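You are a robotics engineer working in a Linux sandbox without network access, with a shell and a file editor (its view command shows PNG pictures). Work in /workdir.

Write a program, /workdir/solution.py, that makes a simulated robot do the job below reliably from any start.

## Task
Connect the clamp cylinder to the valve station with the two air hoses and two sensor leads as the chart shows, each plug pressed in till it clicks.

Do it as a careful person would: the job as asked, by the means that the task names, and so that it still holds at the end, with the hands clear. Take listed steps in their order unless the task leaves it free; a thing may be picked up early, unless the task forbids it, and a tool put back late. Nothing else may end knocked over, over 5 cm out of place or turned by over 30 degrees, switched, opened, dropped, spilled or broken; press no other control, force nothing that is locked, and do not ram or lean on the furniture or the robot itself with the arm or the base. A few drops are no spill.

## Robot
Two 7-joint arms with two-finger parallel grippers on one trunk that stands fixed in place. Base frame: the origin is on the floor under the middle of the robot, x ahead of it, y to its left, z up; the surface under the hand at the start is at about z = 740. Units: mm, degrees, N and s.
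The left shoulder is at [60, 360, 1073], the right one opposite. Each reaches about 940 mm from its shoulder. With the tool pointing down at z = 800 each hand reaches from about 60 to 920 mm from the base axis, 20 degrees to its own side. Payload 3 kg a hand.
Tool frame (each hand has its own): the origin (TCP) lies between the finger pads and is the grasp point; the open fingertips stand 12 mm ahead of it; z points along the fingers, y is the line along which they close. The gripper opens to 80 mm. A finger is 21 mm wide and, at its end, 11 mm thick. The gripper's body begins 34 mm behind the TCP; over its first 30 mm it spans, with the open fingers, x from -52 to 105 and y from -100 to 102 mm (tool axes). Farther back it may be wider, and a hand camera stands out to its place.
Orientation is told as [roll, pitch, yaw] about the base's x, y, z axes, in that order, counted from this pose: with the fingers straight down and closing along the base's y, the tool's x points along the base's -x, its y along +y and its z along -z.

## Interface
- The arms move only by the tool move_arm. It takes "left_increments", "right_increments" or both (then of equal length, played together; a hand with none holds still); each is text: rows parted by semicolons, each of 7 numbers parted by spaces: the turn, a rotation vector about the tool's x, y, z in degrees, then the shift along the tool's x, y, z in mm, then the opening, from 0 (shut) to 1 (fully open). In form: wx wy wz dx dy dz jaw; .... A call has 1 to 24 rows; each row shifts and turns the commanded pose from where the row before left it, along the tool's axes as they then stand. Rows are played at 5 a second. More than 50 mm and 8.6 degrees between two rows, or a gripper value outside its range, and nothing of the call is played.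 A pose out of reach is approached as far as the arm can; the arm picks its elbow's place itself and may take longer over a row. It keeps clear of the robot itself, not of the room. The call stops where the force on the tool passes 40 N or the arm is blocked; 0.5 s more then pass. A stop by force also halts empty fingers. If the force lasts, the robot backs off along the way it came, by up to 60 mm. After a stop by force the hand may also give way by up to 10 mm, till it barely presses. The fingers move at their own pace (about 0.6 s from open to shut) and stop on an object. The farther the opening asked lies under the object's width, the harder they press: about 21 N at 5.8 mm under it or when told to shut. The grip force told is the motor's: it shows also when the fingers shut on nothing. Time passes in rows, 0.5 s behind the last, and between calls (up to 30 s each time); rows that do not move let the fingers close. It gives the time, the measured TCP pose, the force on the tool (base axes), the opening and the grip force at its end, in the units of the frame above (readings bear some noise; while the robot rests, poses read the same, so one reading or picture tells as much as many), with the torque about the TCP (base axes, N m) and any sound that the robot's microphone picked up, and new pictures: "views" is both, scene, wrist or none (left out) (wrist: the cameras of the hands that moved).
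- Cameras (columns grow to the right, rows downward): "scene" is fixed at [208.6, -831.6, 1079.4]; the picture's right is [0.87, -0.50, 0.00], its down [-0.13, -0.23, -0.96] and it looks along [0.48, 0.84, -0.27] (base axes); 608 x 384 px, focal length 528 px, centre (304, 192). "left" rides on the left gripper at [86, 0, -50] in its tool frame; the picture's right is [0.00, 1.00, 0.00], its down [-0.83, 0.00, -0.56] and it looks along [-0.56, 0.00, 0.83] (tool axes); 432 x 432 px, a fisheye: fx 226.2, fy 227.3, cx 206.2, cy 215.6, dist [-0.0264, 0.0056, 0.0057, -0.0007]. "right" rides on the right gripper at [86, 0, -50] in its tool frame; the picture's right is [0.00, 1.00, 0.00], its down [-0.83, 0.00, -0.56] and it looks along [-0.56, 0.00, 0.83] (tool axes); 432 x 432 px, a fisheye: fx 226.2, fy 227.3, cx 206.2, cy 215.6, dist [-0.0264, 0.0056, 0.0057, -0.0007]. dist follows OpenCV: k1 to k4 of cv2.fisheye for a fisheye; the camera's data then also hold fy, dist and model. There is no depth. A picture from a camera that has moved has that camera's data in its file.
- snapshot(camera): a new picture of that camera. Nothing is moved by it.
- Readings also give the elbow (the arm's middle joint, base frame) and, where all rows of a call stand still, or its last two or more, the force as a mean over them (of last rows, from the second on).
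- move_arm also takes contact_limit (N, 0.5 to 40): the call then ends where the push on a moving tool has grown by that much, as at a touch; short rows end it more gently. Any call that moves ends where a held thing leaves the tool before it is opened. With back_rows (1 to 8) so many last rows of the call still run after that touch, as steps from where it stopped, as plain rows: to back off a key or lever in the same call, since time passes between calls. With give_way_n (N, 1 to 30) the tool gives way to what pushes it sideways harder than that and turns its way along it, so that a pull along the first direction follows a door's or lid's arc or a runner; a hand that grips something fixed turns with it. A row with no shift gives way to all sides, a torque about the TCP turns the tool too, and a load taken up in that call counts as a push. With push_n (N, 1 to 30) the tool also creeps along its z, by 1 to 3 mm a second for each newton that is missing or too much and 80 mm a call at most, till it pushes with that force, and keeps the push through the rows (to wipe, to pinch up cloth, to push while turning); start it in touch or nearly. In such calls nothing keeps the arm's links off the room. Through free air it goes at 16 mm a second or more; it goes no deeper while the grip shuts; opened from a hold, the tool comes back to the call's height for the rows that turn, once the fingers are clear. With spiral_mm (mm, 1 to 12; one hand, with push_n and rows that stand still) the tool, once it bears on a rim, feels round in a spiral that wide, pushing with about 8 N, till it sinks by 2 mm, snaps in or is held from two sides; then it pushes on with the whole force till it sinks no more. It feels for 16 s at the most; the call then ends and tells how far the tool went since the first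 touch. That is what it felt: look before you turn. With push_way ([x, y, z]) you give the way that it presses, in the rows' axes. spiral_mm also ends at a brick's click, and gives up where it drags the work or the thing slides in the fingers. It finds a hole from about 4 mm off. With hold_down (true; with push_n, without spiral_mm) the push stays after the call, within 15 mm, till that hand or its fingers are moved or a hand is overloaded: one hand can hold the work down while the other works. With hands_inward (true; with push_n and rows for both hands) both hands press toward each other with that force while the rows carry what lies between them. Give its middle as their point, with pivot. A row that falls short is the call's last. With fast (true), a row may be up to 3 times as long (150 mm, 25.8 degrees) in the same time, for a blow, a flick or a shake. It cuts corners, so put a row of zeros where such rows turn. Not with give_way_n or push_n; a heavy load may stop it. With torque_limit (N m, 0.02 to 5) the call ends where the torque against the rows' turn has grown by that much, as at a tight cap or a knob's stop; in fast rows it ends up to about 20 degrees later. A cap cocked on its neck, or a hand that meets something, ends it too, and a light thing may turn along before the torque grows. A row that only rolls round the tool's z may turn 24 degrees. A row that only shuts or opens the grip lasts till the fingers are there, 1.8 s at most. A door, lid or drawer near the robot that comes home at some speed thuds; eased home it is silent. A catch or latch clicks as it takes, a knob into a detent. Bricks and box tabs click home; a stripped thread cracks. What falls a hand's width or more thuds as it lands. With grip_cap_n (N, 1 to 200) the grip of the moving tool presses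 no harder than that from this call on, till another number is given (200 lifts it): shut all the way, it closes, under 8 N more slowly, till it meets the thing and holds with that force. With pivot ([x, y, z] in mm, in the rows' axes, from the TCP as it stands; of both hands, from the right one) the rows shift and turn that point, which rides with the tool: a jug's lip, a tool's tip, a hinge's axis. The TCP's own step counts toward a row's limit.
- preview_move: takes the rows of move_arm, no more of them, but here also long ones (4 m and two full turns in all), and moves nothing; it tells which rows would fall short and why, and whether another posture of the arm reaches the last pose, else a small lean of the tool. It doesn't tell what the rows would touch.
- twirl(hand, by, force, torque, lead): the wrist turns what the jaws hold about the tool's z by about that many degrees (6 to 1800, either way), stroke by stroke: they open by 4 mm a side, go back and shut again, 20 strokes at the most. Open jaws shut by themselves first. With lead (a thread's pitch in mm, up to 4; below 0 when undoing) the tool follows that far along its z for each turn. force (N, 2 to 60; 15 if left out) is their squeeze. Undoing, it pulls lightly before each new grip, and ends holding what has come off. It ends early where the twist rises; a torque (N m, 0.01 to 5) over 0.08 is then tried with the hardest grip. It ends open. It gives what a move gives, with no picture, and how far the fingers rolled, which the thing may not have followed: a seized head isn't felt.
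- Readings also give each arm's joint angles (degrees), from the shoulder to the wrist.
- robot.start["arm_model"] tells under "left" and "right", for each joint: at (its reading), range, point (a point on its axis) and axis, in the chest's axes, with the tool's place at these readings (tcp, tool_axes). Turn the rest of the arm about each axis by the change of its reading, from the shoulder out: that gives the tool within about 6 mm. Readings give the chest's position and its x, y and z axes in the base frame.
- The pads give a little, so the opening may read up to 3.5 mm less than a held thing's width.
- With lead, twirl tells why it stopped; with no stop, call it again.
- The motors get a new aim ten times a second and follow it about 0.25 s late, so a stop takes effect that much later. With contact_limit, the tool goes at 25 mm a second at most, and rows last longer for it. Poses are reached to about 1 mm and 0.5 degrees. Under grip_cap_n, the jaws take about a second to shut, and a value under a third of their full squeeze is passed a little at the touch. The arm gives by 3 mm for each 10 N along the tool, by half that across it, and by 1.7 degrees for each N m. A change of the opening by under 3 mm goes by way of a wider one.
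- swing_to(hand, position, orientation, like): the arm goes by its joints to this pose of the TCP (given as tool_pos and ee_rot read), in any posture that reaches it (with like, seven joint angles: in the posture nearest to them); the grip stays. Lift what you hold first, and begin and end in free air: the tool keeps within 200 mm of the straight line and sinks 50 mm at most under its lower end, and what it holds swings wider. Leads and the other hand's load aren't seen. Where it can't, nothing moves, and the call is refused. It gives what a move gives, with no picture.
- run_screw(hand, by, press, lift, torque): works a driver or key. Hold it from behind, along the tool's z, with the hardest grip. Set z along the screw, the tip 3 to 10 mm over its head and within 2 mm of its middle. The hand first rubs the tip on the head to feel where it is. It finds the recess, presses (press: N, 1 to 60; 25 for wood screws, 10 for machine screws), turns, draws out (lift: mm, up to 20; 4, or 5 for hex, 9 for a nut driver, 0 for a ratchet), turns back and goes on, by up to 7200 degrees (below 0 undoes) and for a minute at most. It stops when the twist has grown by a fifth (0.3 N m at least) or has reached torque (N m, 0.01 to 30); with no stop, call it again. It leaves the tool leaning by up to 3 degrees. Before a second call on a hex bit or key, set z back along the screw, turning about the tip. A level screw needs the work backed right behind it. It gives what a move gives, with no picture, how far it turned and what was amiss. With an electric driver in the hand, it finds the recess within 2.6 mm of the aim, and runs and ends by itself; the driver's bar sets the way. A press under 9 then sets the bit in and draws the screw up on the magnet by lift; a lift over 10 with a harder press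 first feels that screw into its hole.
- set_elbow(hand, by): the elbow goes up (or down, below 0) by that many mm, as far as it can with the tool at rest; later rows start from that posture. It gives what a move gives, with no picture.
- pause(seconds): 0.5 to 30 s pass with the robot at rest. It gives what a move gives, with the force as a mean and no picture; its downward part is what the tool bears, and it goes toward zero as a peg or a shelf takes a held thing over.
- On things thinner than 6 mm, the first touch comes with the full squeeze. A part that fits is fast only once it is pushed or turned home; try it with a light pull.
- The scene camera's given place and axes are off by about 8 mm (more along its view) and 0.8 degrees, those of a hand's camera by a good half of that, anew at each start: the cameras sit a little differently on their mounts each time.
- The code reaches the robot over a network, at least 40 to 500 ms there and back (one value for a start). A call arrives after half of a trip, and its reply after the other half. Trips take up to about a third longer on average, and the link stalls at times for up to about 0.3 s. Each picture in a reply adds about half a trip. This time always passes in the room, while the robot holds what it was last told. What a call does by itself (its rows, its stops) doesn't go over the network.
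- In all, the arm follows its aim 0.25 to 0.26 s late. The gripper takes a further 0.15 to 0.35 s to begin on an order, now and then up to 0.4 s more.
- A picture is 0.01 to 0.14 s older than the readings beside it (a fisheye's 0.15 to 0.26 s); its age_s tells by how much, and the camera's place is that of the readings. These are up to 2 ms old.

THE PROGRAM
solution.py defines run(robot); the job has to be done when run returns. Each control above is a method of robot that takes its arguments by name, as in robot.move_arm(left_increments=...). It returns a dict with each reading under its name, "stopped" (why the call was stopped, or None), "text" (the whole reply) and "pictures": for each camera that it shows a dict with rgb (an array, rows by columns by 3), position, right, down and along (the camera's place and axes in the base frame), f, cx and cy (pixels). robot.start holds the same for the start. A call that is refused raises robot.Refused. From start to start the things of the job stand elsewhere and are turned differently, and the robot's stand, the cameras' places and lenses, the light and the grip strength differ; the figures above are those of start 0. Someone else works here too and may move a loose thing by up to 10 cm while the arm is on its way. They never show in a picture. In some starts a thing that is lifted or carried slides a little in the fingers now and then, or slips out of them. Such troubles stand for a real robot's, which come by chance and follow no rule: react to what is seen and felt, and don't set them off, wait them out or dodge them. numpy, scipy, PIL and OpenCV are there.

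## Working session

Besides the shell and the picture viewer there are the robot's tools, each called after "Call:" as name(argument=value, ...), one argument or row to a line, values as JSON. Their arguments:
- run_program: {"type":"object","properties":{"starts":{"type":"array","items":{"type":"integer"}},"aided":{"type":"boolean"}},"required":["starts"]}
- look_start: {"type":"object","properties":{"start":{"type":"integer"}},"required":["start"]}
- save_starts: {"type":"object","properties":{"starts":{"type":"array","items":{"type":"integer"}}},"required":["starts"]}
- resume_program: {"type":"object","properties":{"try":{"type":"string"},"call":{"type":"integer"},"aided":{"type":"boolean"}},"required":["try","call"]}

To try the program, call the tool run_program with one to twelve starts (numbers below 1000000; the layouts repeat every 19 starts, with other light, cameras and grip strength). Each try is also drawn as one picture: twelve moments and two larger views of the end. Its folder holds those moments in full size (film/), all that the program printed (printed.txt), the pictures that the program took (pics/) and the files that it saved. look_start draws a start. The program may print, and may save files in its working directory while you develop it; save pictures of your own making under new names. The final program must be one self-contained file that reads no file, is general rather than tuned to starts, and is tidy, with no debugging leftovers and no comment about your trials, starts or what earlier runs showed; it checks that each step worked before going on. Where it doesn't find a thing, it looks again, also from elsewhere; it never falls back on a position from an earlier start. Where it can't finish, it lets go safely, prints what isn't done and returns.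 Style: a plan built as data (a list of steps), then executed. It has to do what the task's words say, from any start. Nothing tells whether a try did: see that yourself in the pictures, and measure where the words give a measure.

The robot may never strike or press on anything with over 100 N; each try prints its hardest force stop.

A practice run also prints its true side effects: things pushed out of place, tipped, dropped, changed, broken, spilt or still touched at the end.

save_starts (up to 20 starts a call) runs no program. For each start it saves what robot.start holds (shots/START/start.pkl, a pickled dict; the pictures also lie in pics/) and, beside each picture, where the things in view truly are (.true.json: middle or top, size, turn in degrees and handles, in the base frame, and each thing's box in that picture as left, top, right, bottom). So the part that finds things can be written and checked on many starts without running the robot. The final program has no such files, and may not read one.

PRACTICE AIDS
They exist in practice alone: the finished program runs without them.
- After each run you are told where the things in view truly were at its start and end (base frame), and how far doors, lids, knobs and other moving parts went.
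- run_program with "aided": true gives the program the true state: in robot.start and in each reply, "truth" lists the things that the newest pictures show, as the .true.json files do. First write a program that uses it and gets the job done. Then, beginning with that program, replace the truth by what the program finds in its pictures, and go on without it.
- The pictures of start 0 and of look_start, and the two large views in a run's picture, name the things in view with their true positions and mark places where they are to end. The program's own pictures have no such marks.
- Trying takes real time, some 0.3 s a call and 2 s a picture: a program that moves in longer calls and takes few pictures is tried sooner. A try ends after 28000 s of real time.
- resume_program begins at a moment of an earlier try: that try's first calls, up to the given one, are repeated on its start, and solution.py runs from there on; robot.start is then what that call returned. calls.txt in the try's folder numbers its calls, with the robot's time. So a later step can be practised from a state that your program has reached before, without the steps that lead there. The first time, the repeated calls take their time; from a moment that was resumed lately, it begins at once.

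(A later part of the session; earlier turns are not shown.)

View /workdir/tmp/z.png

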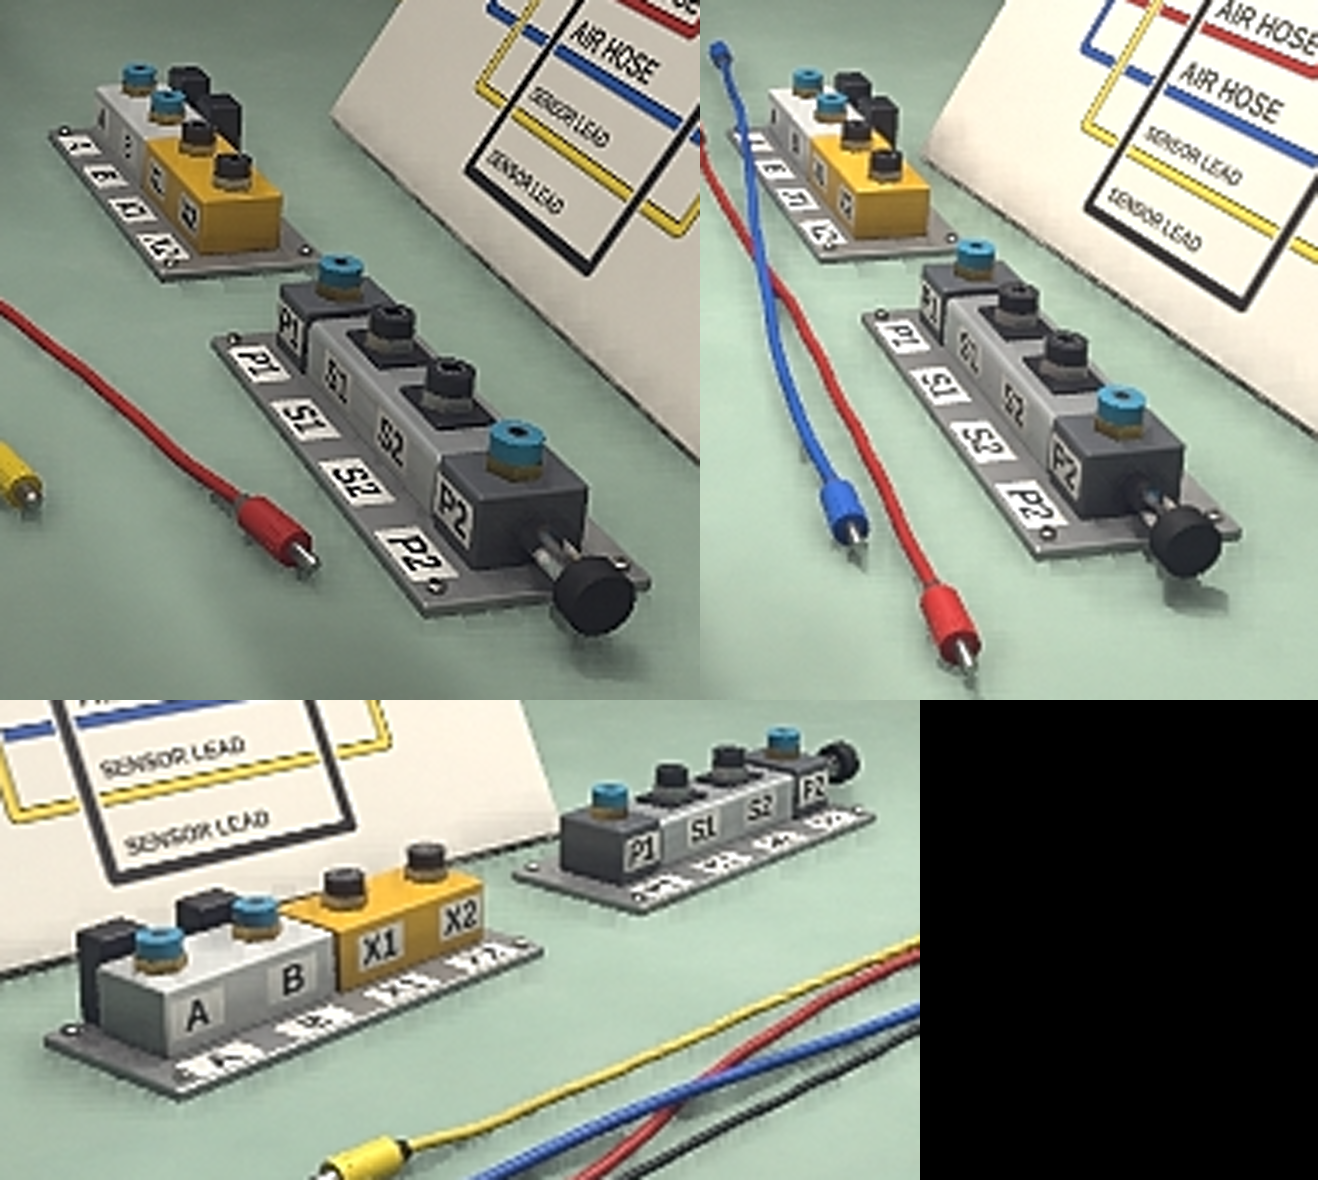

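```bash
mkdir -p /workdir/dev; cd /workdir; cat > dev/base.py <<'EOF'
import math, os, pickle
import numpy as np, cv2
from scipy.spatial.transform import Rotation as Rot

R0 = np.diag([-1.0, 1.0, -1.0])
def unit(v):
    v = np.asarray(v, float); return v / np.linalg.norm(v)
def rot_of(rpy):
    return Rot.from_euler('xyz', rpy, degrees=True).as_matrix() @ R0
def rpy_of(R):
    return [float(x) for x in Rot.from_matrix(R @ R0.T).as_euler('xyz', degrees=True)]
def frame(z, x):
    z = unit(z); x = np.asarray(x, float); x = unit(x - z * (x @ z))
    return np.column_stack([x, np.cross(z, x), z])

class Bot:
    def __init__(s, robot):
        s.r = robot; s.last = dict(robot.start); s.jaw = {h: min(1.0, robot.start[h + '_width'] / 80) for h in ('left', 'right')}
        s.n = 0
    def note(s, r):
        s.last.update(r); return r
    def pose(s, h):
        return np.array(s.last[h + '_tool_pos'], float), rot_of(s.last[h + '_ee_rot'])
    def rows(s, h, way, jaw=None, step=45, turn=8):
        p, R = s.pose(h); out = []
        if jaw is None: jaw = s.jaw[h]
        for q, Q in way:
            q = np.asarray(q, float)
            w = Rot.from_matrix(R.T @ Q).as_rotvec()
            n = max(1, math.ceil(np.linalg.norm(q - p) / step), math.ceil(np.degrees(np.linalg.norm(w)) / turn))
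            for i in range(n):
                Ri = R @ Rot.from_rotvec(w * i / n).as_matrix()
                out.append([*np.degrees(w / n), *(Ri.T @ (q - p) / n), jaw])
            p, R = q, Q
        return out
    def play(s, h, rows, **kw):
        s.jaw[h] = rows[-1][6]
        for i in range(0, len(rows), 24):
            t = '; '.join(' '.join('%.4f' % v for v in r) for r in rows[i:i + 24])
            r = s.note(s.r.move_arm(**{h + '_increments': t}, **kw))
            if r['stopped']: break
        return r
    def go(s, h, p, R, jaw=None, step=45, turn=8, **kw):
        return s.play(h, s.rows(h, [(p, R)], jaw, step, turn), **kw)
    def hold(s, h, jaw=None, n=1, **kw):
        return s.play(h, [[0, 0, 0, 0, 0, 0, s.jaw[h] if jaw is None else jaw]] * n, **kw)
    def snap(s, cam, name=None):
        r = s.r.snapshot(camera=cam); pic = r['pictures'][cam]
        if name:
            pic = dict(pic)
            if cam != 'scene': pic['tool'] = s.pose(cam)
            pickle.dump(pic, open(name + '.pkl', 'wb'))
        return pic
    def show(s, h, tag=''):
        l = s.last
        print(tag, h, l['time_s'], l[h + '_tool_pos'], l[h + '_ee_rot'], 'F', l[h + '_force'], 'w', l[h + '_width'], l[h + '_grip_force'], 'q', l[h + '_joint angles'], 'stop', l['stopped'])
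EOF
cat > dev/e1.py <<'EOF'
def run(robot):
    print(os.getcwd(), os.listdir('.'))
    print([m for m in dir(robot) if not m.startswith('_')])
    b = Bot(robot)
    r = b.go('right', [450, -450, 1050], R0); print(r['text']); print(r.keys())
    # camera straight down: tool pitched back by 34 degrees
    Rd = frame([-0.56, 0, -0.83], [-1, 0, 0])
    def cam_at(h, c, R):
        return b.go(h, np.array(c) - R @ [86, 0, -50], R)
    cam_at('left', [620, 0, 1100], Rd); b.show('left'); b.hold('left'); b.snap('left', 'a')
    b.go('left', [760, 20, 900], R0); b.show('left'); b.hold('left'); b.snap('left', 'b')
    b.go('left', [790, -10, 830], R0); b.show('left'); b.hold('left'); b.snap('left', 'c')
    b.snap('scene', 's1')
    b.go('left', [700, 20, 900], R0)
    b.go('left', [500, 215, 850], R0)
    b.go('left', [498, 215, 775], R0); b.show('left'); b.hold('left'); b.snap('left', 'd')
    a = np.array([0, 1, 0.])
    Rp = frame(a * math.sin(0.7) - np.array([0, 0, math.cos(0.7)]), a)
    b.go('left', [498, 215, 850], R0)
    r = b.go('left', [498, 200, 850], Rp); b.show('left')
    b.go('left', [498, 200, 790], Rp); b.show('left'); b.hold('left'); b.snap('left', 'e'); b.snap('scene', 's2')
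    b.go('left', [717, 199, 850], Rp); 
    b.go('left', [717, 199, 790], Rp); b.show('left'); b.hold('left'); b.snap('left', 'f')
    print(r['text'])
EOF
cat dev/base.py dev/e1.py > solution.py
```

```text
(no output)
```

Call:
run_program(
  starts=[0],
)

```text
start 0: the program ran to its end; ended at 34 s after 26 calls; force stops 0; side effects: none; picture: runs/002_start0/film.png
truly, at the start (base frame, mm): air hose middle [644.0, -157.0, 743.0]; hose plug middle [687.0, 101.0, 747.0], turned -26.0 degrees; hose plug middle [601.0, -416.0, 747.0], turned -168.0 degrees; air hose middle [707.0, -113.0, 743.0]; hose plug middle [717.0, 199.0, 747.0], turned -10.0 degrees; hose plug middle [697.0, -424.0, 747.0], turned -12.0 degrees; sensor lead middle [544.0, -46.0, 743.0]; sensor plug middle [498.0, 203.0, 747.0], turned 175.0 degrees; sensor plug middle [608.0, -296.0, 747.0], turned 4.0 degrees; sensor lead middle [562.0, -75.0, 744.0]; sensor plug middle [564.0, 135.0, 747.0], turned -179.0 degrees; sensor plug middle [551.0, -285.0, 747.0], turned -4.0 degrees
truly, at the end (base frame, mm): air hose middle [644.0, -157.0, 743.0]; hose plug middle [687.0, 101.0, 747.0], turned -26.0 degrees; hose plug middle [601.0, -416.0, 747.0], turned -168.0 degrees; air hose middle [707.0, -113.0, 743.0]; hose plug middle [717.0, 199.0, 747.0], turned -10.0 degrees; hose plug middle [697.0, -424.0, 747.0], turned -12.0 degrees; sensor lead middle [544.0, -46.0, 743.0]; sensor plug middle [498.0, 203.0, 747.0], turned 175.0 degrees; sensor plug middle [608.0, -296.0, 747.0], turned 4.0 degrees; sensor lead middle [562.0, -75.0, 744.0]; sensor plug middle [564.0, 135.0, 747.0], turned -179.0 degrees; sensor plug middle [551.0, -285.0, 747.0], turned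 -4.0 degrees; connection chart middle [972.0, -113.0, 873.0], turned -83.0 degrees
ight_ee_rot: [0.2, 0.0, 0.1]
right_force: [-0.3, 0.4, -0.4]
right_moment: [0.02, 0.01, 0.02]
right_width: 79.9
right_grip_force: 0.1
right_joint angles: [-4.6, -25.2, -8.2, 147.4, -3.9, 57.6, -10.0]
right_elbow: [-3.0, -366.4, 1395.4]
right joints allow a turn about the tool's z of: [180.0, -240.0]
chest position: [-0.1, -0.0, 1073.0]
chest axes: [[1.0, -0.0001, 0.0], [0.0001, 1.0, -0.0001], [0.0, 0.0001, 1.0]]
dict_keys(['stopped', 'text', 'time_s', 'left_tool_pos', 'left_ee_rot', 'left_force', 'left_moment', 'left_width', 'left_grip_force', 'left_joint angles', 'left_elbow', 'right_tool_pos', 'right_ee_rot', 'right_force', 'right_moment', 'right_width', 'right_grip_force', 'right_joint angles', 'right_elbow', "right joints allow a turn about the tool's z of", 'chest position', 'chest axes', 'pictures'])
 left 3.8 [654.5, 15.4, 1017.3] [0.0, 30.3, 0.1] F [-0.3, -0.6, -0.3] w 79.9 0.1 q [22.6, 61.2, 9.4, 29.3, 6.8, 116.5, 30.8] stop None
 left 7.9 [758.1, 22.2, 900.3] [0.0, 0.2, -0.2] F [0.1, -0.4, -0.6] w 79.9 0.1 q [24.1, 54.2, 2.9, 60.3, -2.5, 65.7, 26.6] stop None
 left 11.1 [781.7, -2.3, 849.3] [-0.1, -0.1, 0.3] F [0.0, 0.4, 0.3] w 79.9 0.1 q [26.0, 76.9, 2.2, 26.4, -2.1, 76.6, 27.3] stop None
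 left 19.4 [499.4, 213.1, 775.9] [0.2, 0.0, -0.1] F [-0.3, 0.7, 0.4] w 79.9 0.0 q [17.7, 22.6, 0.6, 142.6, -1.8, 14.9, 19.8] stop None
 left 25.6 [498.0, 201.8, 849.0] [-0.5, 40.2, -90.5] F [0.2, 0.2, -1.0] w 79.9 0.1 q [25.3, 20.5, 5.6, 128.0, -40.8, 62.5, -30.0] stop None
 left 26.9 [497.9, 197.4, 788.7] [0.0, 40.0, -89.9] F [0.0, -0.5, -0.2] w 79.9 0.1 q [25.9, 29.0, 4.6, 125.6, -43.7, 57.9, -24.8] stop None
 left 32.3 [719.3, 199.1, 791.8] [0.3, 40.4, -89.7] F [-0.7, 0.2, 0.8] w 79.9 0.0 q [21.9, 55.0, 1.0, 77.3, -40.2, 71.1, -45.6] stop None
time_s: 25.6
left_tool_pos: [498.0, 201.8, 849.0]
left_ee_rot: [-0.5, 40.2, -90.5]
left_force: [0.2, 0.2, -1.0]
left_moment: [-0.01, 0.01, -0.02]
left_width: 79.9
left_grip_force: 0.1
left_joint angles: [25.3, 20.5, 5.6, 128.0, -40.8, 62.5, -30.0]
left_elbow: [225.3, 273.9, 1341.8]
right_tool_pos: [448.1, -449.5, 1050.5]
right_ee_rot: [0.0, 0.0, 0.0]
right_force: [-0.6, -0.5, 0.3]
right_moment: [0.01, 0.03, 0.01]
right_width: 79.9
right_grip_force: 0.0
right_joint angles: [-4.6, -25.0, -8.1, 147.3, -4.0, 57.6, -9.7]
right_elbow: [0.1, -367.1, 1392.2]
left joints allow a turn about the tool's z of: [180.0, -150.0]
chest position: [-0.1, -0.0, 1073.0]
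chest axes: [[1.0, 0.0, 0.0], [0.0, 1.0, -0.0001], [0.0, 0.0001, 1.0]]
```

```bash
cd /workdir; ls runs/002_start0 runs/002_start0/*/; head -30 runs/002_start0/printed.txt; cat runs/002_start0/calls.txt | cut -c1-200 | head -30; ls
```

```text
runs/002_start0:
a.pkl
b.pkl
c.pkl
calls.txt
d.pkl
e.pkl
f.pkl
film
film.png
pics
printed.txt
s1.pkl
s2.pkl
solution.py

runs/002_start0/film/:
00_0s.png
01_6s.png
02_6s.png
03_11s.png
04_14s.png
05_14s.png
06_20s.png
07_20s.png
08_26s.png
09_29s.png
10_29s.png
11_34s.png

runs/002_start0/pics/:
000_left.json
000_left.png
000_right.json
000_right.png
000_scene.json
000_scene.png
004_left.json
004_left.png
008_left.json
008_left.png
012_left.json
012_left.png
013_scene.json
013_scene.png
019_left.json
019_left.png
025_left.json
025_left.png
026_scene.json
026_scene.png
030_left.json
030_left.png
/workdir/runs/002_start0 ['.link', 'solution.py', 'printed.txt', 'pics']
['Refused', 'start']
time_s: 1.5
left_tool_pos: [577.2, 134.7, 1083.0]
left_ee_rot: [0.0, 0.0, 0.0]
left_force: [0.0, -0.2, -0.7]
left_moment: [0.01, -0.04, 0.01]
left_width: 79.9
left_grip_force: 0.0
left_joint angles: [18.3, 2.4, 5.3, 113.8, -0.2, 63.8, 23.7]
left_elbow: [149.9, 323.0, 1385.0]
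right_tool_pos: [447.4, -449.9, 1050.5]
right_ee_rot: [0.2, 0.0, 0.1]
right_force: [-0.3, 0.4, -0.4]
right_moment: [0.02, 0.01, 0.02]
right_width: 79.9
right_grip_force: 0.1
right_joint angles: [-4.6, -25.2, -8.2, 147.4, -3.9, 57.6, -10.0]
right_elbow: [-3.0, -366.4, 1395.4]
right joints allow a turn about the tool's z of: [180.0, -240.0]
chest position: [-0.1, -0.0, 1073.0]
chest axes: [[1.0, -0.0001, 0.0], [0.0001, 1.0, -0.0001], [0.0, 0.0001, 1.0]]
dict_keys(['stopped', 'text', 'time_s', 'left_tool_pos', 'left_ee_rot', 'left_force', 'left_moment', 'left_width', 'left_grip_force', 'left_joint angles', 'left_elbow', 'right_tool_pos', 'right_ee_rot', 'right_force', 'right_moment', 'right_width', 'right_grip_force', 'right_joint angles', 'right_elbow', "right joints allow a turn about the tool's z of", 'chest position', 'chest axes', 'pictures'])
 left 3.8 [654.5, 15.4, 1017.3] [0.0, 30.3, 0.1] F [-0.3, -0.6, -0.3] w 79.9 0.1 q [22.6, 61.2, 9.4, 29.3, 6.8, 116.5, 30.8] stop None
 left 7.9 [758.1, 22.2, 900.3] [0.0, 0.2, -0.2] F [0.1, -0.4, -0.6] w 79.9 0.1 q [24.1, 54.2, 2.9, 60.3, -2.5, 65.7, 26.6] stop None
 left 11.1 [781.7, -2.3, 849.3] [-0.1, -0.1, 0.3] F [0.0, 0.4, 0.3] w 79.9 0.1 q [26.0, 76.9, 2.2, 26.4, -2.1, 76.6, 27.3] stop None
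 left 19.4 [499.4, 213.1, 775.9] [0.2, 0.0, -0.1] F [-0.3, 0.7, 0.4] w 79.9 0.0 q [17.7, 22.6, 0.6, 142.6, -1.8, 14.9, 19.8] stop None
 left 25.6 [498.0, 201.8, 849.0] [-0.5, 40.2, -90.5] F [0.2, 0.2, -1.0] w 79.9 0.1 q [25.3, 20.5, 5.6, 128.0, -40.8, 62.5, -30.0] stop None
 left 26.9 [497.9, 197.4, 788.7] [0.0, 40.0, -89.9] F [0.0, -0.5, -0.2] w 79.9 0.1 q [25.9, 29.0, 4.6, 125.6, -43.7, 57.9, -24.8] stop None
 left 32.3 [719.3, 199.1, 791.8] [0.3, 40.4, -89.7] F [-0.7, 0.2, 0.8] w 79.9 0.0 q [21.9, 55.0, 1.0, 77.3, -40.2, 71.1, -45.6] stop None
1 1.5 s move_arm
2 3.8 s move_arm
3 4.9 s move_arm
4 5.2 s snapshot
5 7.9 s move_arm
6 9.1 s move_arm
7 9.4 s snapshot
8 11.1 s move_arm
9 12.9 s move_arm
10 13.2 s snapshot
11 13.7 s snapshot
12 15.9 s move_arm
13 18.1 s move_arm
14 19.4 s move_arm
15 20.4 s move_arm
16 20.8 s snapshot
17 22.2 s move_arm
18 25.6 s move_arm
19 26.9 s move_arm
20 27.9 s move_arm
21 28.3 s snapshot
22 28.8 s snapshot
23 31.1 s move_arm
24 32.3 s move_arm
25 33.4 s move_arm
26 33.7 s snapshot
dev
pics
runs
shots
solution.py
start0
tmp
```

```bash
cd /workdir; cat > dev/mont.py <<'EOF'
import sys,pickle,cv2,numpy as np
def load(f):
    if f.endswith('.pkl'): return pickle.load(open(f,'rb'))['rgb'][:,:,::-1].copy()
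    return cv2.imread(f)
def mont(ims,cols,out,names=None):
    H=max(i.shape[0] for i in ims);W=max(i.shape[1] for i in ims)
    rows=(len(ims)+cols-1)//cols
    M=np.zeros((rows*H,cols*W,3),np.uint8)
    for k,i in enumerate(ims):
        i=np.ascontiguousarray(i)
        if names: cv2.putText(i,names[k],(4,16),0,0.5,(0,255,255),1)
        M[k//cols*H:k//cols*H+i.shape[0],k%cols*W:k%cols*W+i.shape[1]]=i
    cv2.imwrite(out,M)
if __name__=='__main__':
    s=float(sys.argv[1]);cols=int(sys.argv[2]);ims=[];names=[]
    for f in sys.argv[3:]:
        p=f.split(':'); im=load(p[0]); k=s
        if len(p)>1:
            x0,y0,x1,y1=map(int,p[1].split(',')); im=im[y0:y1,x0:x1]
        if len(p)>2: k=float(p[2])
        ims.append(cv2.resize(im,None,fx=k,fy=k,interpolation=cv2.INTER_CUBIC if k>1 else cv2.INTER_AREA)); names.append(p[0].split('/')[-1][:-4])
    mont(ims,cols,'/workdir/tmp/m.png',names)
EOF
cd runs/002_start0; python3 ../../dev/mont.py 1.5 3 a.pkl b.pkl c.pkl d.pkl e.pkl f.pkl
```

```text
(no output)
```

View /workdir/tmp/m.png

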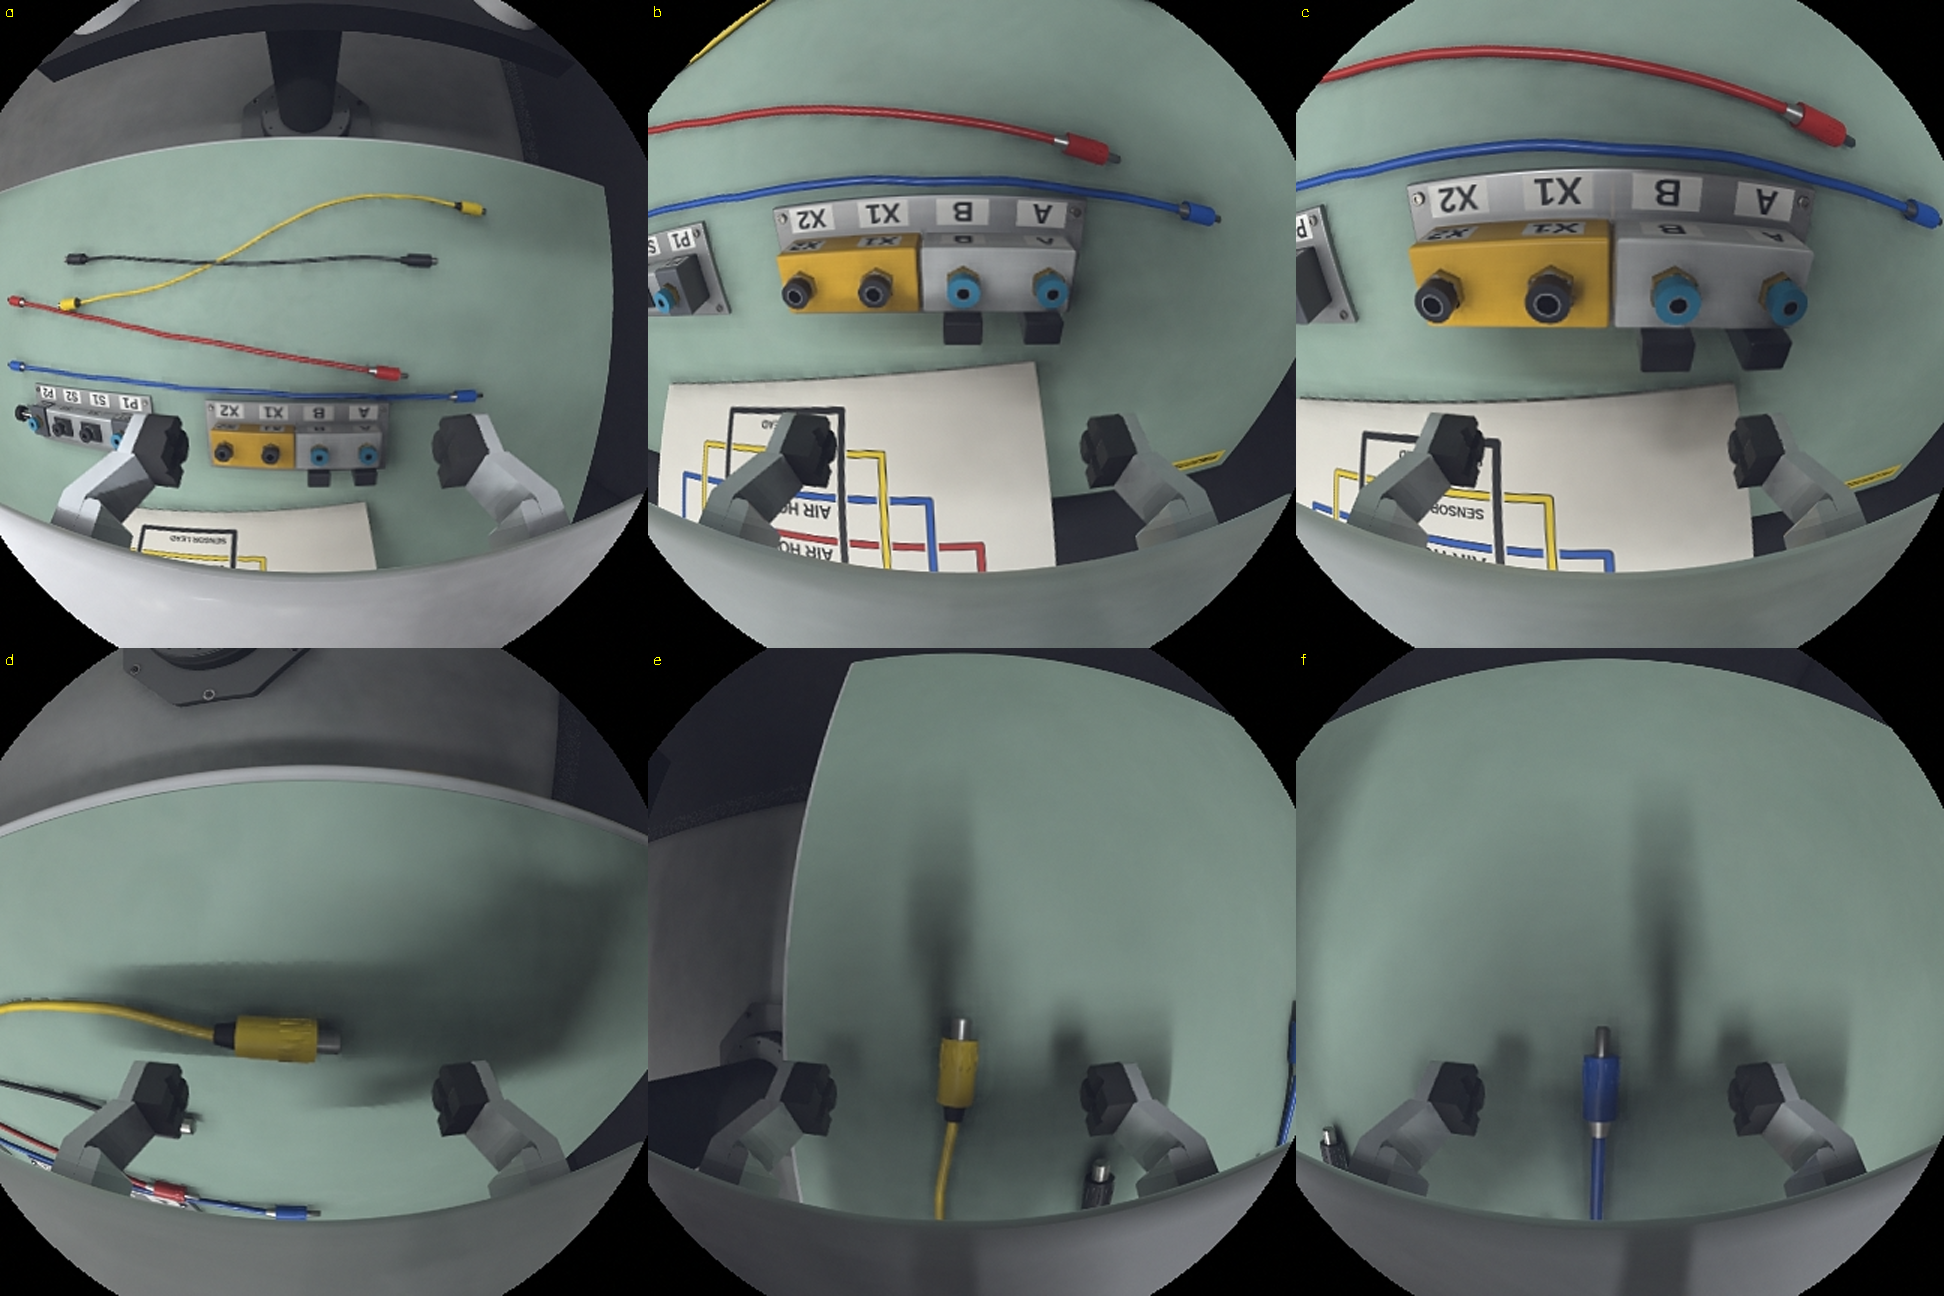

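```bash
cd /workdir/runs/002_start0; python3 ../../dev/mont.py 1.5 3 c.pkl:70,150,210,250:4.5 c.pkl:220,150,360,250:4.5 d.pkl:40,240,180,340:4.5 d.pkl:120,220,260,320:4.5 e.pkl:140,230,280,330:4.5 f.pkl:140,240,280,340:4.5 s2.pkl:100,90,310,240:3 d.pkl:260,260,400,360:4.5 s1.pkl:230,60,440,210:3
```

```text
(no output)
```

View /workdir/tmp/m.png

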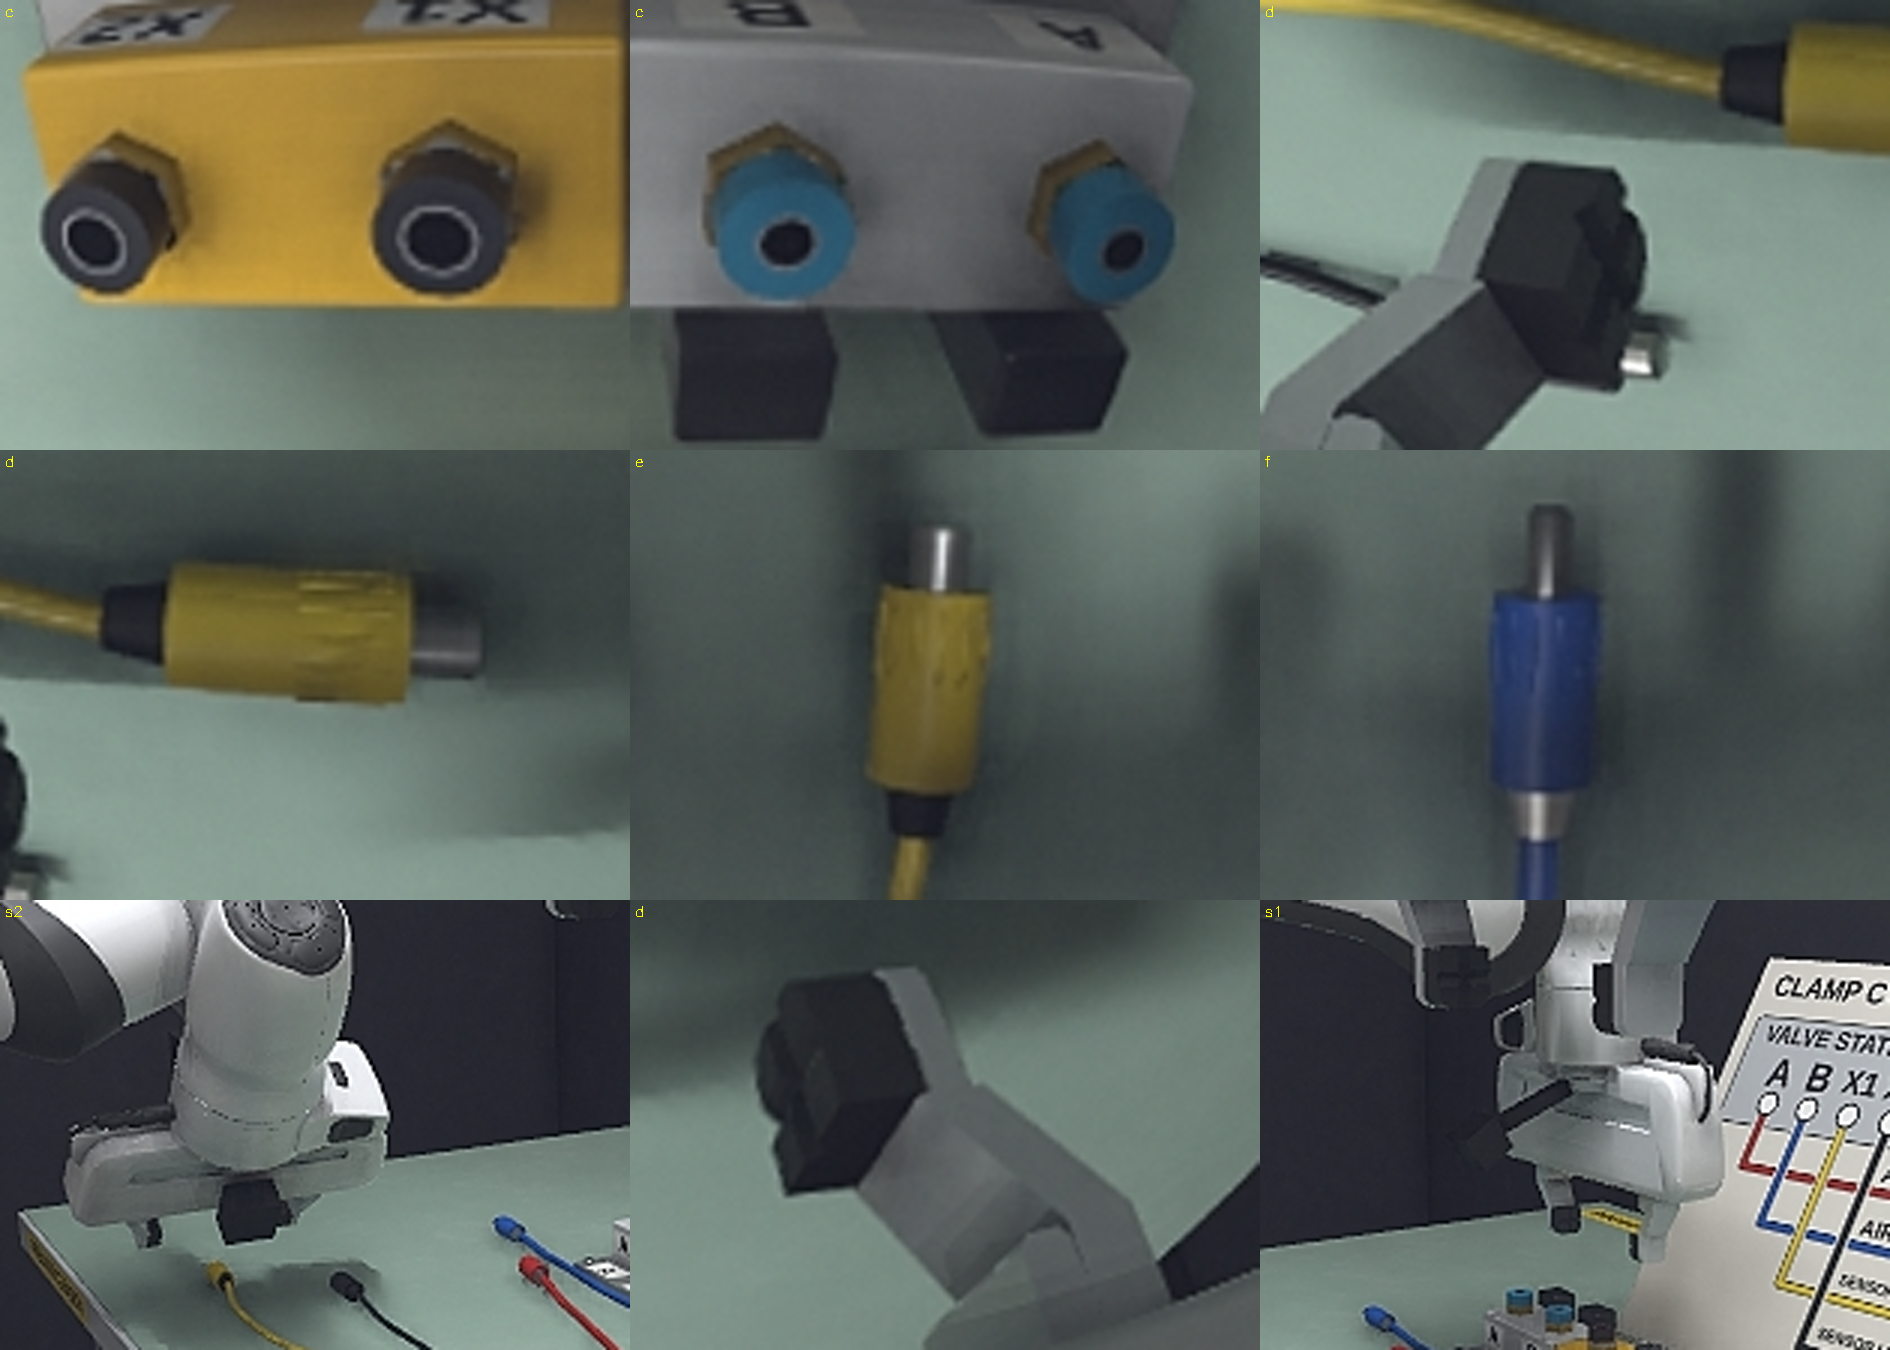

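```bash
cd /workdir; cat > dev/cam.py <<'EOF'
import numpy as np, cv2
class Cam:
    def __init__(s, pic):
        s.c = np.array(pic['position'], float)
        s.A = np.array([pic['right'], pic['down'], pic['along']], float)
        s.fx, s.fy, s.cx, s.cy = pic['f'], pic.get('fy', pic['f']), pic['cx'], pic['cy']
        s.k = pic.get('dist'); s.rgb = pic['rgb']
    def pix(s, P):
        q = (np.asarray(P, float) - s.c) @ s.A.T
        if s.k is None:
            return np.stack([s.fx * q[..., 0] / q[..., 2] + s.cx, s.fy * q[..., 1] / q[..., 2] + s.cy], -1)
        r = np.hypot(q[..., 0], q[..., 1]) + 1e-9; t = np.arctan2(r, q[..., 2]); t2 = t * t
        d = t * (1 + t2 * (s.k[0] + t2 * (s.k[1] + t2 * (s.k[2] + t2 * s.k[3])))) / r
        return np.stack([s.fx * d * q[..., 0] + s.cx, s.fy * d * q[..., 1] + s.cy], -1)
    def ray(s, uv):
        uv = np.asarray(uv, float); x = (uv[..., 0] - s.cx) / s.fx; y = (uv[..., 1] - s.cy) / s.fy
        if s.k is None: d = np.stack([x, y, np.ones_like(x)], -1)
        else:
            r = np.hypot(x, y) + 1e-9; t = r.copy()
            for _ in range(8):
                t2 = t * t; t = r / (1 + t2 * (s.k[0] + t2 * (s.k[1] + t2 * (s.k[2] + t2 * s.k[3]))))
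            d = np.stack([x / r * np.sin(t), y / r * np.sin(t), np.cos(t)], -1)
        d = d @ s.A
        return d / np.linalg.norm(d, axis=-1, keepdims=True)
    def on(s, uv, z):
        d = s.ray(uv); return s.c + d * ((z - s.c[2]) / d[..., 2])[..., None]
def tri(obs):
    M = np.zeros((3, 3)); v = np.zeros(3)
    for c, uv in obs:
        d = c.ray(uv); P = np.eye(3) - np.outer(d, d); M += P; v += P @ c.c
    return np.linalg.solve(M, v)
EOF
cd runs/002_start0; python3 -c "
import sys; sys.path.insert(0,'../../dev')
from cam import *; import pickle
from base import *
C={k:Cam(pickle.load(open(k+'.pkl','rb'))) for k in 'abcdef'}
for k in 'abcdef':
    p=pickle.load(open(k+'.pkl','rb')); t,R=p['tool']; print(k,R.T@(C[k].c-t),(C[k].A@R).round(4).tolist(), p['age_s'])
a=[(222,453),(270,454),(319,456),(369,456)]
b=[(795-648,294),(874-648,294),(963-648,293),(1052-648,292)]
c=[(70+95/4.5,150+238/4.5),(70+440/4.5,150+241/4.5),(220+(785-630)/4.5,150+243/4.5),(220+(1123-630)/4.5,150+250/4.5)]
for i in range(4):
    o=[(C['a'],np.array(a[i])/1.5),(C['b'],np.array(b[i])/1.5),(C['c'],np.array(c[i]))]
    P=tri(o); print(P,[ (cc.pix(P)-uv).round(1) for cc,uv in o])
for x in (100,165,410,482): print(C['d'].on([120+x/4.5,220+(630-450)/4.5],747))
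for y in (505,593,792,838): print(C['f'].on([140+(1545-1260)/4.5,240+(y-450)/4.5],747))
"

```

```text
a [ 85.94126659  -0.4        -50.54491762] [[-0.0001, 1.0, 0.0], [-0.8274, -0.0001, -0.5616], [-0.5616, -0.0001, 0.8274]] 0.226
b [ 85.9738362   -0.49949667 -50.00019993] [[-0.001, 1.0, -0.0008], [-0.8271, -0.0012, -0.5621], [-0.5621, 0.0001, 0.827]] 0.229
c [ 85.91421623  -0.43862014 -50.94933818] [[-0.0008, 1.0, -0.0], [-0.8275, -0.0008, -0.5614], [-0.5614, -0.0004, 0.8275]] 0.253
d [ 86.2114235   -0.37486168 -50.35215921] [[-0.001, 1.0, -0.0007], [-0.8277, -0.0012, -0.5611], [-0.5612, 0.0001, 0.8277]] 0.24
e [ 85.85499576   0.35829351 -50.61275855] [[-0.0019, 1.0, 0.0002], [-0.8272, -0.0015, -0.562], [-0.562, -0.0012, 0.8272]] 0.225
f [ 85.96579804   0.53564308 -50.40093902] [[-0.0021, 1.0, -0.0002], [-0.8266, -0.0018, -0.5629], [-0.5629, -0.001, 0.8266]] 0.221
[762.81948765 -76.81965248 785.52530395] [array([ 0. , -0.2]), array([-0.2,  0.9]), array([ 0.2, -0.7])]
[759.17129552 -24.20757294 792.64373314] [array([0.4, 0.6]), array([-0.7, -0.3]), array([ 0.1, -1.3])]
[761.07368882  24.63175813 790.20289485] [array([-0. ,  0.1]), array([-0.1,  0.3]), array([ 0.2, -0.6])]
[762.34259779  75.70016181 788.38446483] [array([-0.4, -0.6]), array([1. , 1.5]), array([-0.4, -0.4])]
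[494.02988147 180.19964046 747.        ]
[493.70045698 187.95545953 747.        ]
[493.34567454 215.45890289 747.        ]
[493.49254419 223.44270225 747.        ]
[717.74604097 224.53869401 747.        ]
[717.74241586 212.48826663 747.        ]
[717.69755569 183.63926735 747.        ]
[717.67911374 176.43261205 747.        ]
```

```bash
cd /workdir; cat > dev/e2.py <<'EOF'
def lean(az, tilt, cam_up):
    a = np.array([math.cos(math.radians(az)), math.sin(math.radians(az)), 0]); t = math.radians(tilt)
    return frame(a * math.sin(t) - np.array([0, 0, math.cos(t)]), a if cam_up else -a)
def run(robot):
    b = Bot(robot)
    b.go('left', [560, 400, 900], lean(90, 0, True), jaw=0.4)
    for th in (0, 30, 40, 45, 50, 55):
        R = lean(90, th, True)
        b.go('left', [560, 400, 800], R)
        b.go('left', [560, 400, 775], R)
        r = b.go('left', [560, 400, 740], R, step=2.5, contact_limit=3); b.show('left', f'up {th}'); print('   M', r['left_moment'])
        if th == 45: print(r['text']); b.snap('scene', 's45')
        b.go('left', [560, 400, 800], R)
    b.go('left', [600, 420, 900], lean(0, 0, False))
    for th in (30, 40, 45, 50, 55):
        R = lean(0, th, False)
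        b.go('left', [600, 420, 850], R)
        b.go('left', [600, 420, 815 if th > 42 else 795], R)
        r = b.go('left', [600, 420, 740], R, step=3.2, contact_limit=3); b.show('left', f'down {th}'); print('   M', r['left_moment'])
        if th == 45: b.snap('scene', 't45')
        b.go('left', [600, 420, 850], R)
    for i in range(6):
        r = robot.snapshot(camera='left'); print(r['pictures']['left']['position'], r.get('left_tool_pos'), r.get('time_s'))
    print(r['text'])
EOF
cat dev/base.py dev/e2.py > solution.py
```

```text
(no output)
```

Call:
run_program(
  starts=[0],
)

```text
start 0: the program ran to its end; ended at 87 s after 57 calls; force stops 0; side effects: none; picture: runs/003_start0/film.png
truly, at the start (base frame, mm): air hose middle [644.0, -157.0, 743.0]; hose plug middle [687.0, 101.0, 747.0], turned -26.0 degrees; hose plug middle [601.0, -416.0, 747.0], turned -168.0 degrees; air hose middle [707.0, -113.0, 743.0]; hose plug middle [717.0, 199.0, 747.0], turned -10.0 degrees; hose plug middle [697.0, -424.0, 747.0], turned -12.0 degrees; sensor lead middle [544.0, -46.0, 743.0]; sensor plug middle [498.0, 203.0, 747.0], turned 175.0 degrees; sensor plug middle [608.0, -296.0, 747.0], turned 4.0 degrees; sensor lead middle [562.0, -75.0, 744.0]; sensor plug middle [564.0, 135.0, 747.0], turned -179.0 degrees; sensor plug middle [551.0, -285.0, 747.0], turned -4.0 degrees
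truly, at the end (base frame, mm): air hose middle [644.0, -157.0, 743.0]; hose plug middle [687.0, 101.0, 747.0], turned -26.0 degrees; hose plug middle [601.0, -416.0, 747.0], turned -168.0 degrees; air hose middle [707.0, -113.0, 743.0]; hose plug middle [717.0, 199.0, 747.0], turned -10.0 degrees; hose plug middle [697.0, -424.0, 747.0], turned -12.0 degrees; sensor lead middle [544.0, -46.0, 743.0]; sensor plug middle [498.0, 203.0, 747.0], turned 175.0 degrees; sensor plug middle [608.0, -296.0, 747.0], turned 4.0 degrees; sensor lead middle [562.0, -75.0, 744.0]; sensor plug middle [564.0, 135.0, 747.0], turned -179.0 degrees; sensor plug middle [551.0, -285.0, 747.0], turned -4.0 degrees
ft_elbow: [285.3, 218.6, 1266.0]
right_tool_pos: [483.2, -292.8, 1035.0]
right_ee_rot: [0.0, 0.0, 0.0]
right_force: [-0.3, -0.4, -0.4]
right_moment: [0.03, 0.02, 0.01]
right_width: 79.9
right_grip_force: 0.1
right_joint angles: [4.3, -18.2, 4.6, 143.8, 1.8, 54.3, 7.6]
right_elbow: [40.2, -353.6, 1397.3]
left joints allow a turn about the tool's z of: [180.0, -230.0]
chest position: [-0.1, -0.1, 1073.0]
chest axes: [[1.0, 0.0, 0.0], [0.0, 1.0, 0.0], [0.0, 0.0, 1.0]]
stopped in row 10 (left hand): the force on the tool changed by as much as was asked; the commanded pose now lies on the row's line, as far along as the tool got
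up 50 left 34.3 [559.0, 401.2, 755.9] [0.0, 49.8, -90.0] F [-0.2, 0.5, 0.2] w 31.4 0.1 q [44.1, 43.2, -35.6, 125.9, -41.8, 38.4, -38.3] stop stopped in row 10 (left hand): the force on the tool changed by as much as was asked; the commanded pose now lies on the row's line, as far along as the tool got
   M [0.06, 0.04, -0.01]
up 55 left 40.1 [560.4, 400.4, 756.8] [-0.2, 55.0, -90.2] F [-1.2, -0.3, 1.4] w 31.4 0.0 q [45.7, 45.3, -35.5, 124.0, -43.3, 43.1, -35.9] stop stopped in row 10 (left hand): the force on the tool changed by as much as was asked; the commanded pose now lies on the row's line, as far along as the tool got
   M [-0.16, -0.02, -0.08]
down 30 left 51.9 [599.3, 419.5, 755.8] [-0.2, -30.1, 0.1] F [-3.2, 0.6, 2.0] w 31.4 0.1 q [-35.6, 44.4, 34.0, 136.1, 31.4, -29.5, -48.0] stop stopped in row 15 (left hand): the force on the tool changed by as much as was asked; the commanded pose now lies on the row's line, as far along as the tool got
   M [0.06, 0.11, 0.05]
down 40 left 60.9 [602.1, 420.5, 807.8] [-0.7, -37.8, 0.2] F [0.0, -1.2, -0.2] w 31.4 0.0 q [-23.2, 33.5, 14.8, 143.3, -1.1, -32.8, -12.3] stop None
   M [-0.01, 0.0, -0.01]
down 45 left 66.5 [601.9, 420.6, 843.8] [-0.3, -40.2, 0.0] F [-0.8, 0.8, 0.3] w 31.4 0.1 q [-28.0, 28.6, 20.2, 146.1, 1.1, -32.7, -14.7] stop None
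   M [-0.02, 0.01, 0.01]
down 50 left 78.5 [609.8, 426.4, 810.5] [-2.5, -39.2, 0.4] F [-0.2, -0.6, -0.4] w 31.4 0.1 q [-34.5, 36.3, 25.7, 142.1, 2.2, -32.9, -21.1] stop None
   M [-0.02, 0.01, -0.02]
down 55 left 83.0 [610.0, 426.5, 810.5] [-3.0, -39.0, 0.2] F [0.5, 0.0, 0.5] w 31.4 0.1 q [-35.4, 36.3, 26.2, 142.1, 1.1, -32.2, -20.9] stop None
   M [-0.01, 0.01, -0.07]
[512.  428.2 796. ] None None
[512.  428.2 796. ] None None
[512.  428.3 796. ] None None
[512.  428.3 796. ] None None
[512.  428.3 796. ] None None
[512.  428.3 796. ] None None
taken
```

```bash
cd /workdir; grep -E "^(up|down|   M)" runs/003_start0/printed.txt | cut -c1-170; cd runs/003_start0;  python3 ../../dev/mont.py 3 2 s45.pkl:60,40,310,260 t45.pkl:60,40,310,260
```

```text
up 0 left 8.8 [560.4, 400.4, 752.4] [-0.3, 0.0, -89.9] F [-0.4, 1.1, -0.3] w 31.4 0.1 q [-1.3, 30.0, -2.6, 133.9, 4.5, 16.5, -97.8] stop stopped in row 12 (left hand): th
   M [0.01, -0.02, 0.01]
up 30 left 15.6 [560.1, 399.3, 755.9] [-0.4, 30.1, -90.4] F [0.4, 0.9, 0.6] w 31.4 0.0 q [33.8, 36.0, -31.4, 131.1, -30.6, 24.1, -54.7] stop stopped in row 10 (left hand)
   M [-0.01, -0.01, 0.0]
up 40 left 21.7 [559.8, 399.2, 756.2] [0.0, 40.1, -90.1] F [-0.5, 0.2, -0.3] w 31.4 0.0 q [40.4, 39.6, -34.9, 128.8, -37.2, 30.7, -45.1] stop stopped in row 10 (left hand
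   M [0.03, 0.01, 0.0]
up 45 left 27.7 [559.6, 400.3, 755.9] [0.0, 45.0, -90.1] F [-0.1, -0.2, -0.5] w 31.4 0.1 q [42.5, 41.4, -35.5, 127.4, -39.8, 34.4, -41.4] stop stopped in row 10 (left han
   M [-0.02, -0.01, 0.03]
up 50 left 34.3 [559.0, 401.2, 755.9] [0.0, 49.8, -90.0] F [-0.2, 0.5, 0.2] w 31.4 0.1 q [44.1, 43.2, -35.6, 125.9, -41.8, 38.4, -38.3] stop stopped in row 10 (left hand)
   M [0.06, 0.04, -0.01]
up 55 left 40.1 [560.4, 400.4, 756.8] [-0.2, 55.0, -90.2] F [-1.2, -0.3, 1.4] w 31.4 0.0 q [45.7, 45.3, -35.5, 124.0, -43.3, 43.1, -35.9] stop stopped in row 10 (left han
   M [-0.16, -0.02, -0.08]
down 30 left 51.9 [599.3, 419.5, 755.8] [-0.2, -30.1, 0.1] F [-3.2, 0.6, 2.0] w 31.4 0.1 q [-35.6, 44.4, 34.0, 136.1, 31.4, -29.5, -48.0] stop stopped in row 15 (left han
   M [0.06, 0.11, 0.05]
down 40 left 60.9 [602.1, 420.5, 807.8] [-0.7, -37.8, 0.2] F [0.0, -1.2, -0.2] w 31.4 0.0 q [-23.2, 33.5, 14.8, 143.3, -1.1, -32.8, -12.3] stop None
   M [-0.01, 0.0, -0.01]
down 45 left 66.5 [601.9, 420.6, 843.8] [-0.3, -40.2, 0.0] F [-0.8, 0.8, 0.3] w 31.4 0.1 q [-28.0, 28.6, 20.2, 146.1, 1.1, -32.7, -14.7] stop None
   M [-0.02, 0.01, 0.01]
down 50 left 78.5 [609.8, 426.4, 810.5] [-2.5, -39.2, 0.4] F [-0.2, -0.6, -0.4] w 31.4 0.1 q [-34.5, 36.3, 25.7, 142.1, 2.2, -32.9, -21.1] stop None
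   M [-0.02, 0.01, -0.02]
down 55 left 83.0 [610.0, 426.5, 810.5] [-3.0, -39.0, 0.2] F [0.5, 0.0, 0.5] w 31.4 0.1 q [-35.4, 36.3, 26.2, 142.1, 1.1, -32.2, -20.9] stop None
   M [-0.01, 0.01, -0.07]
```

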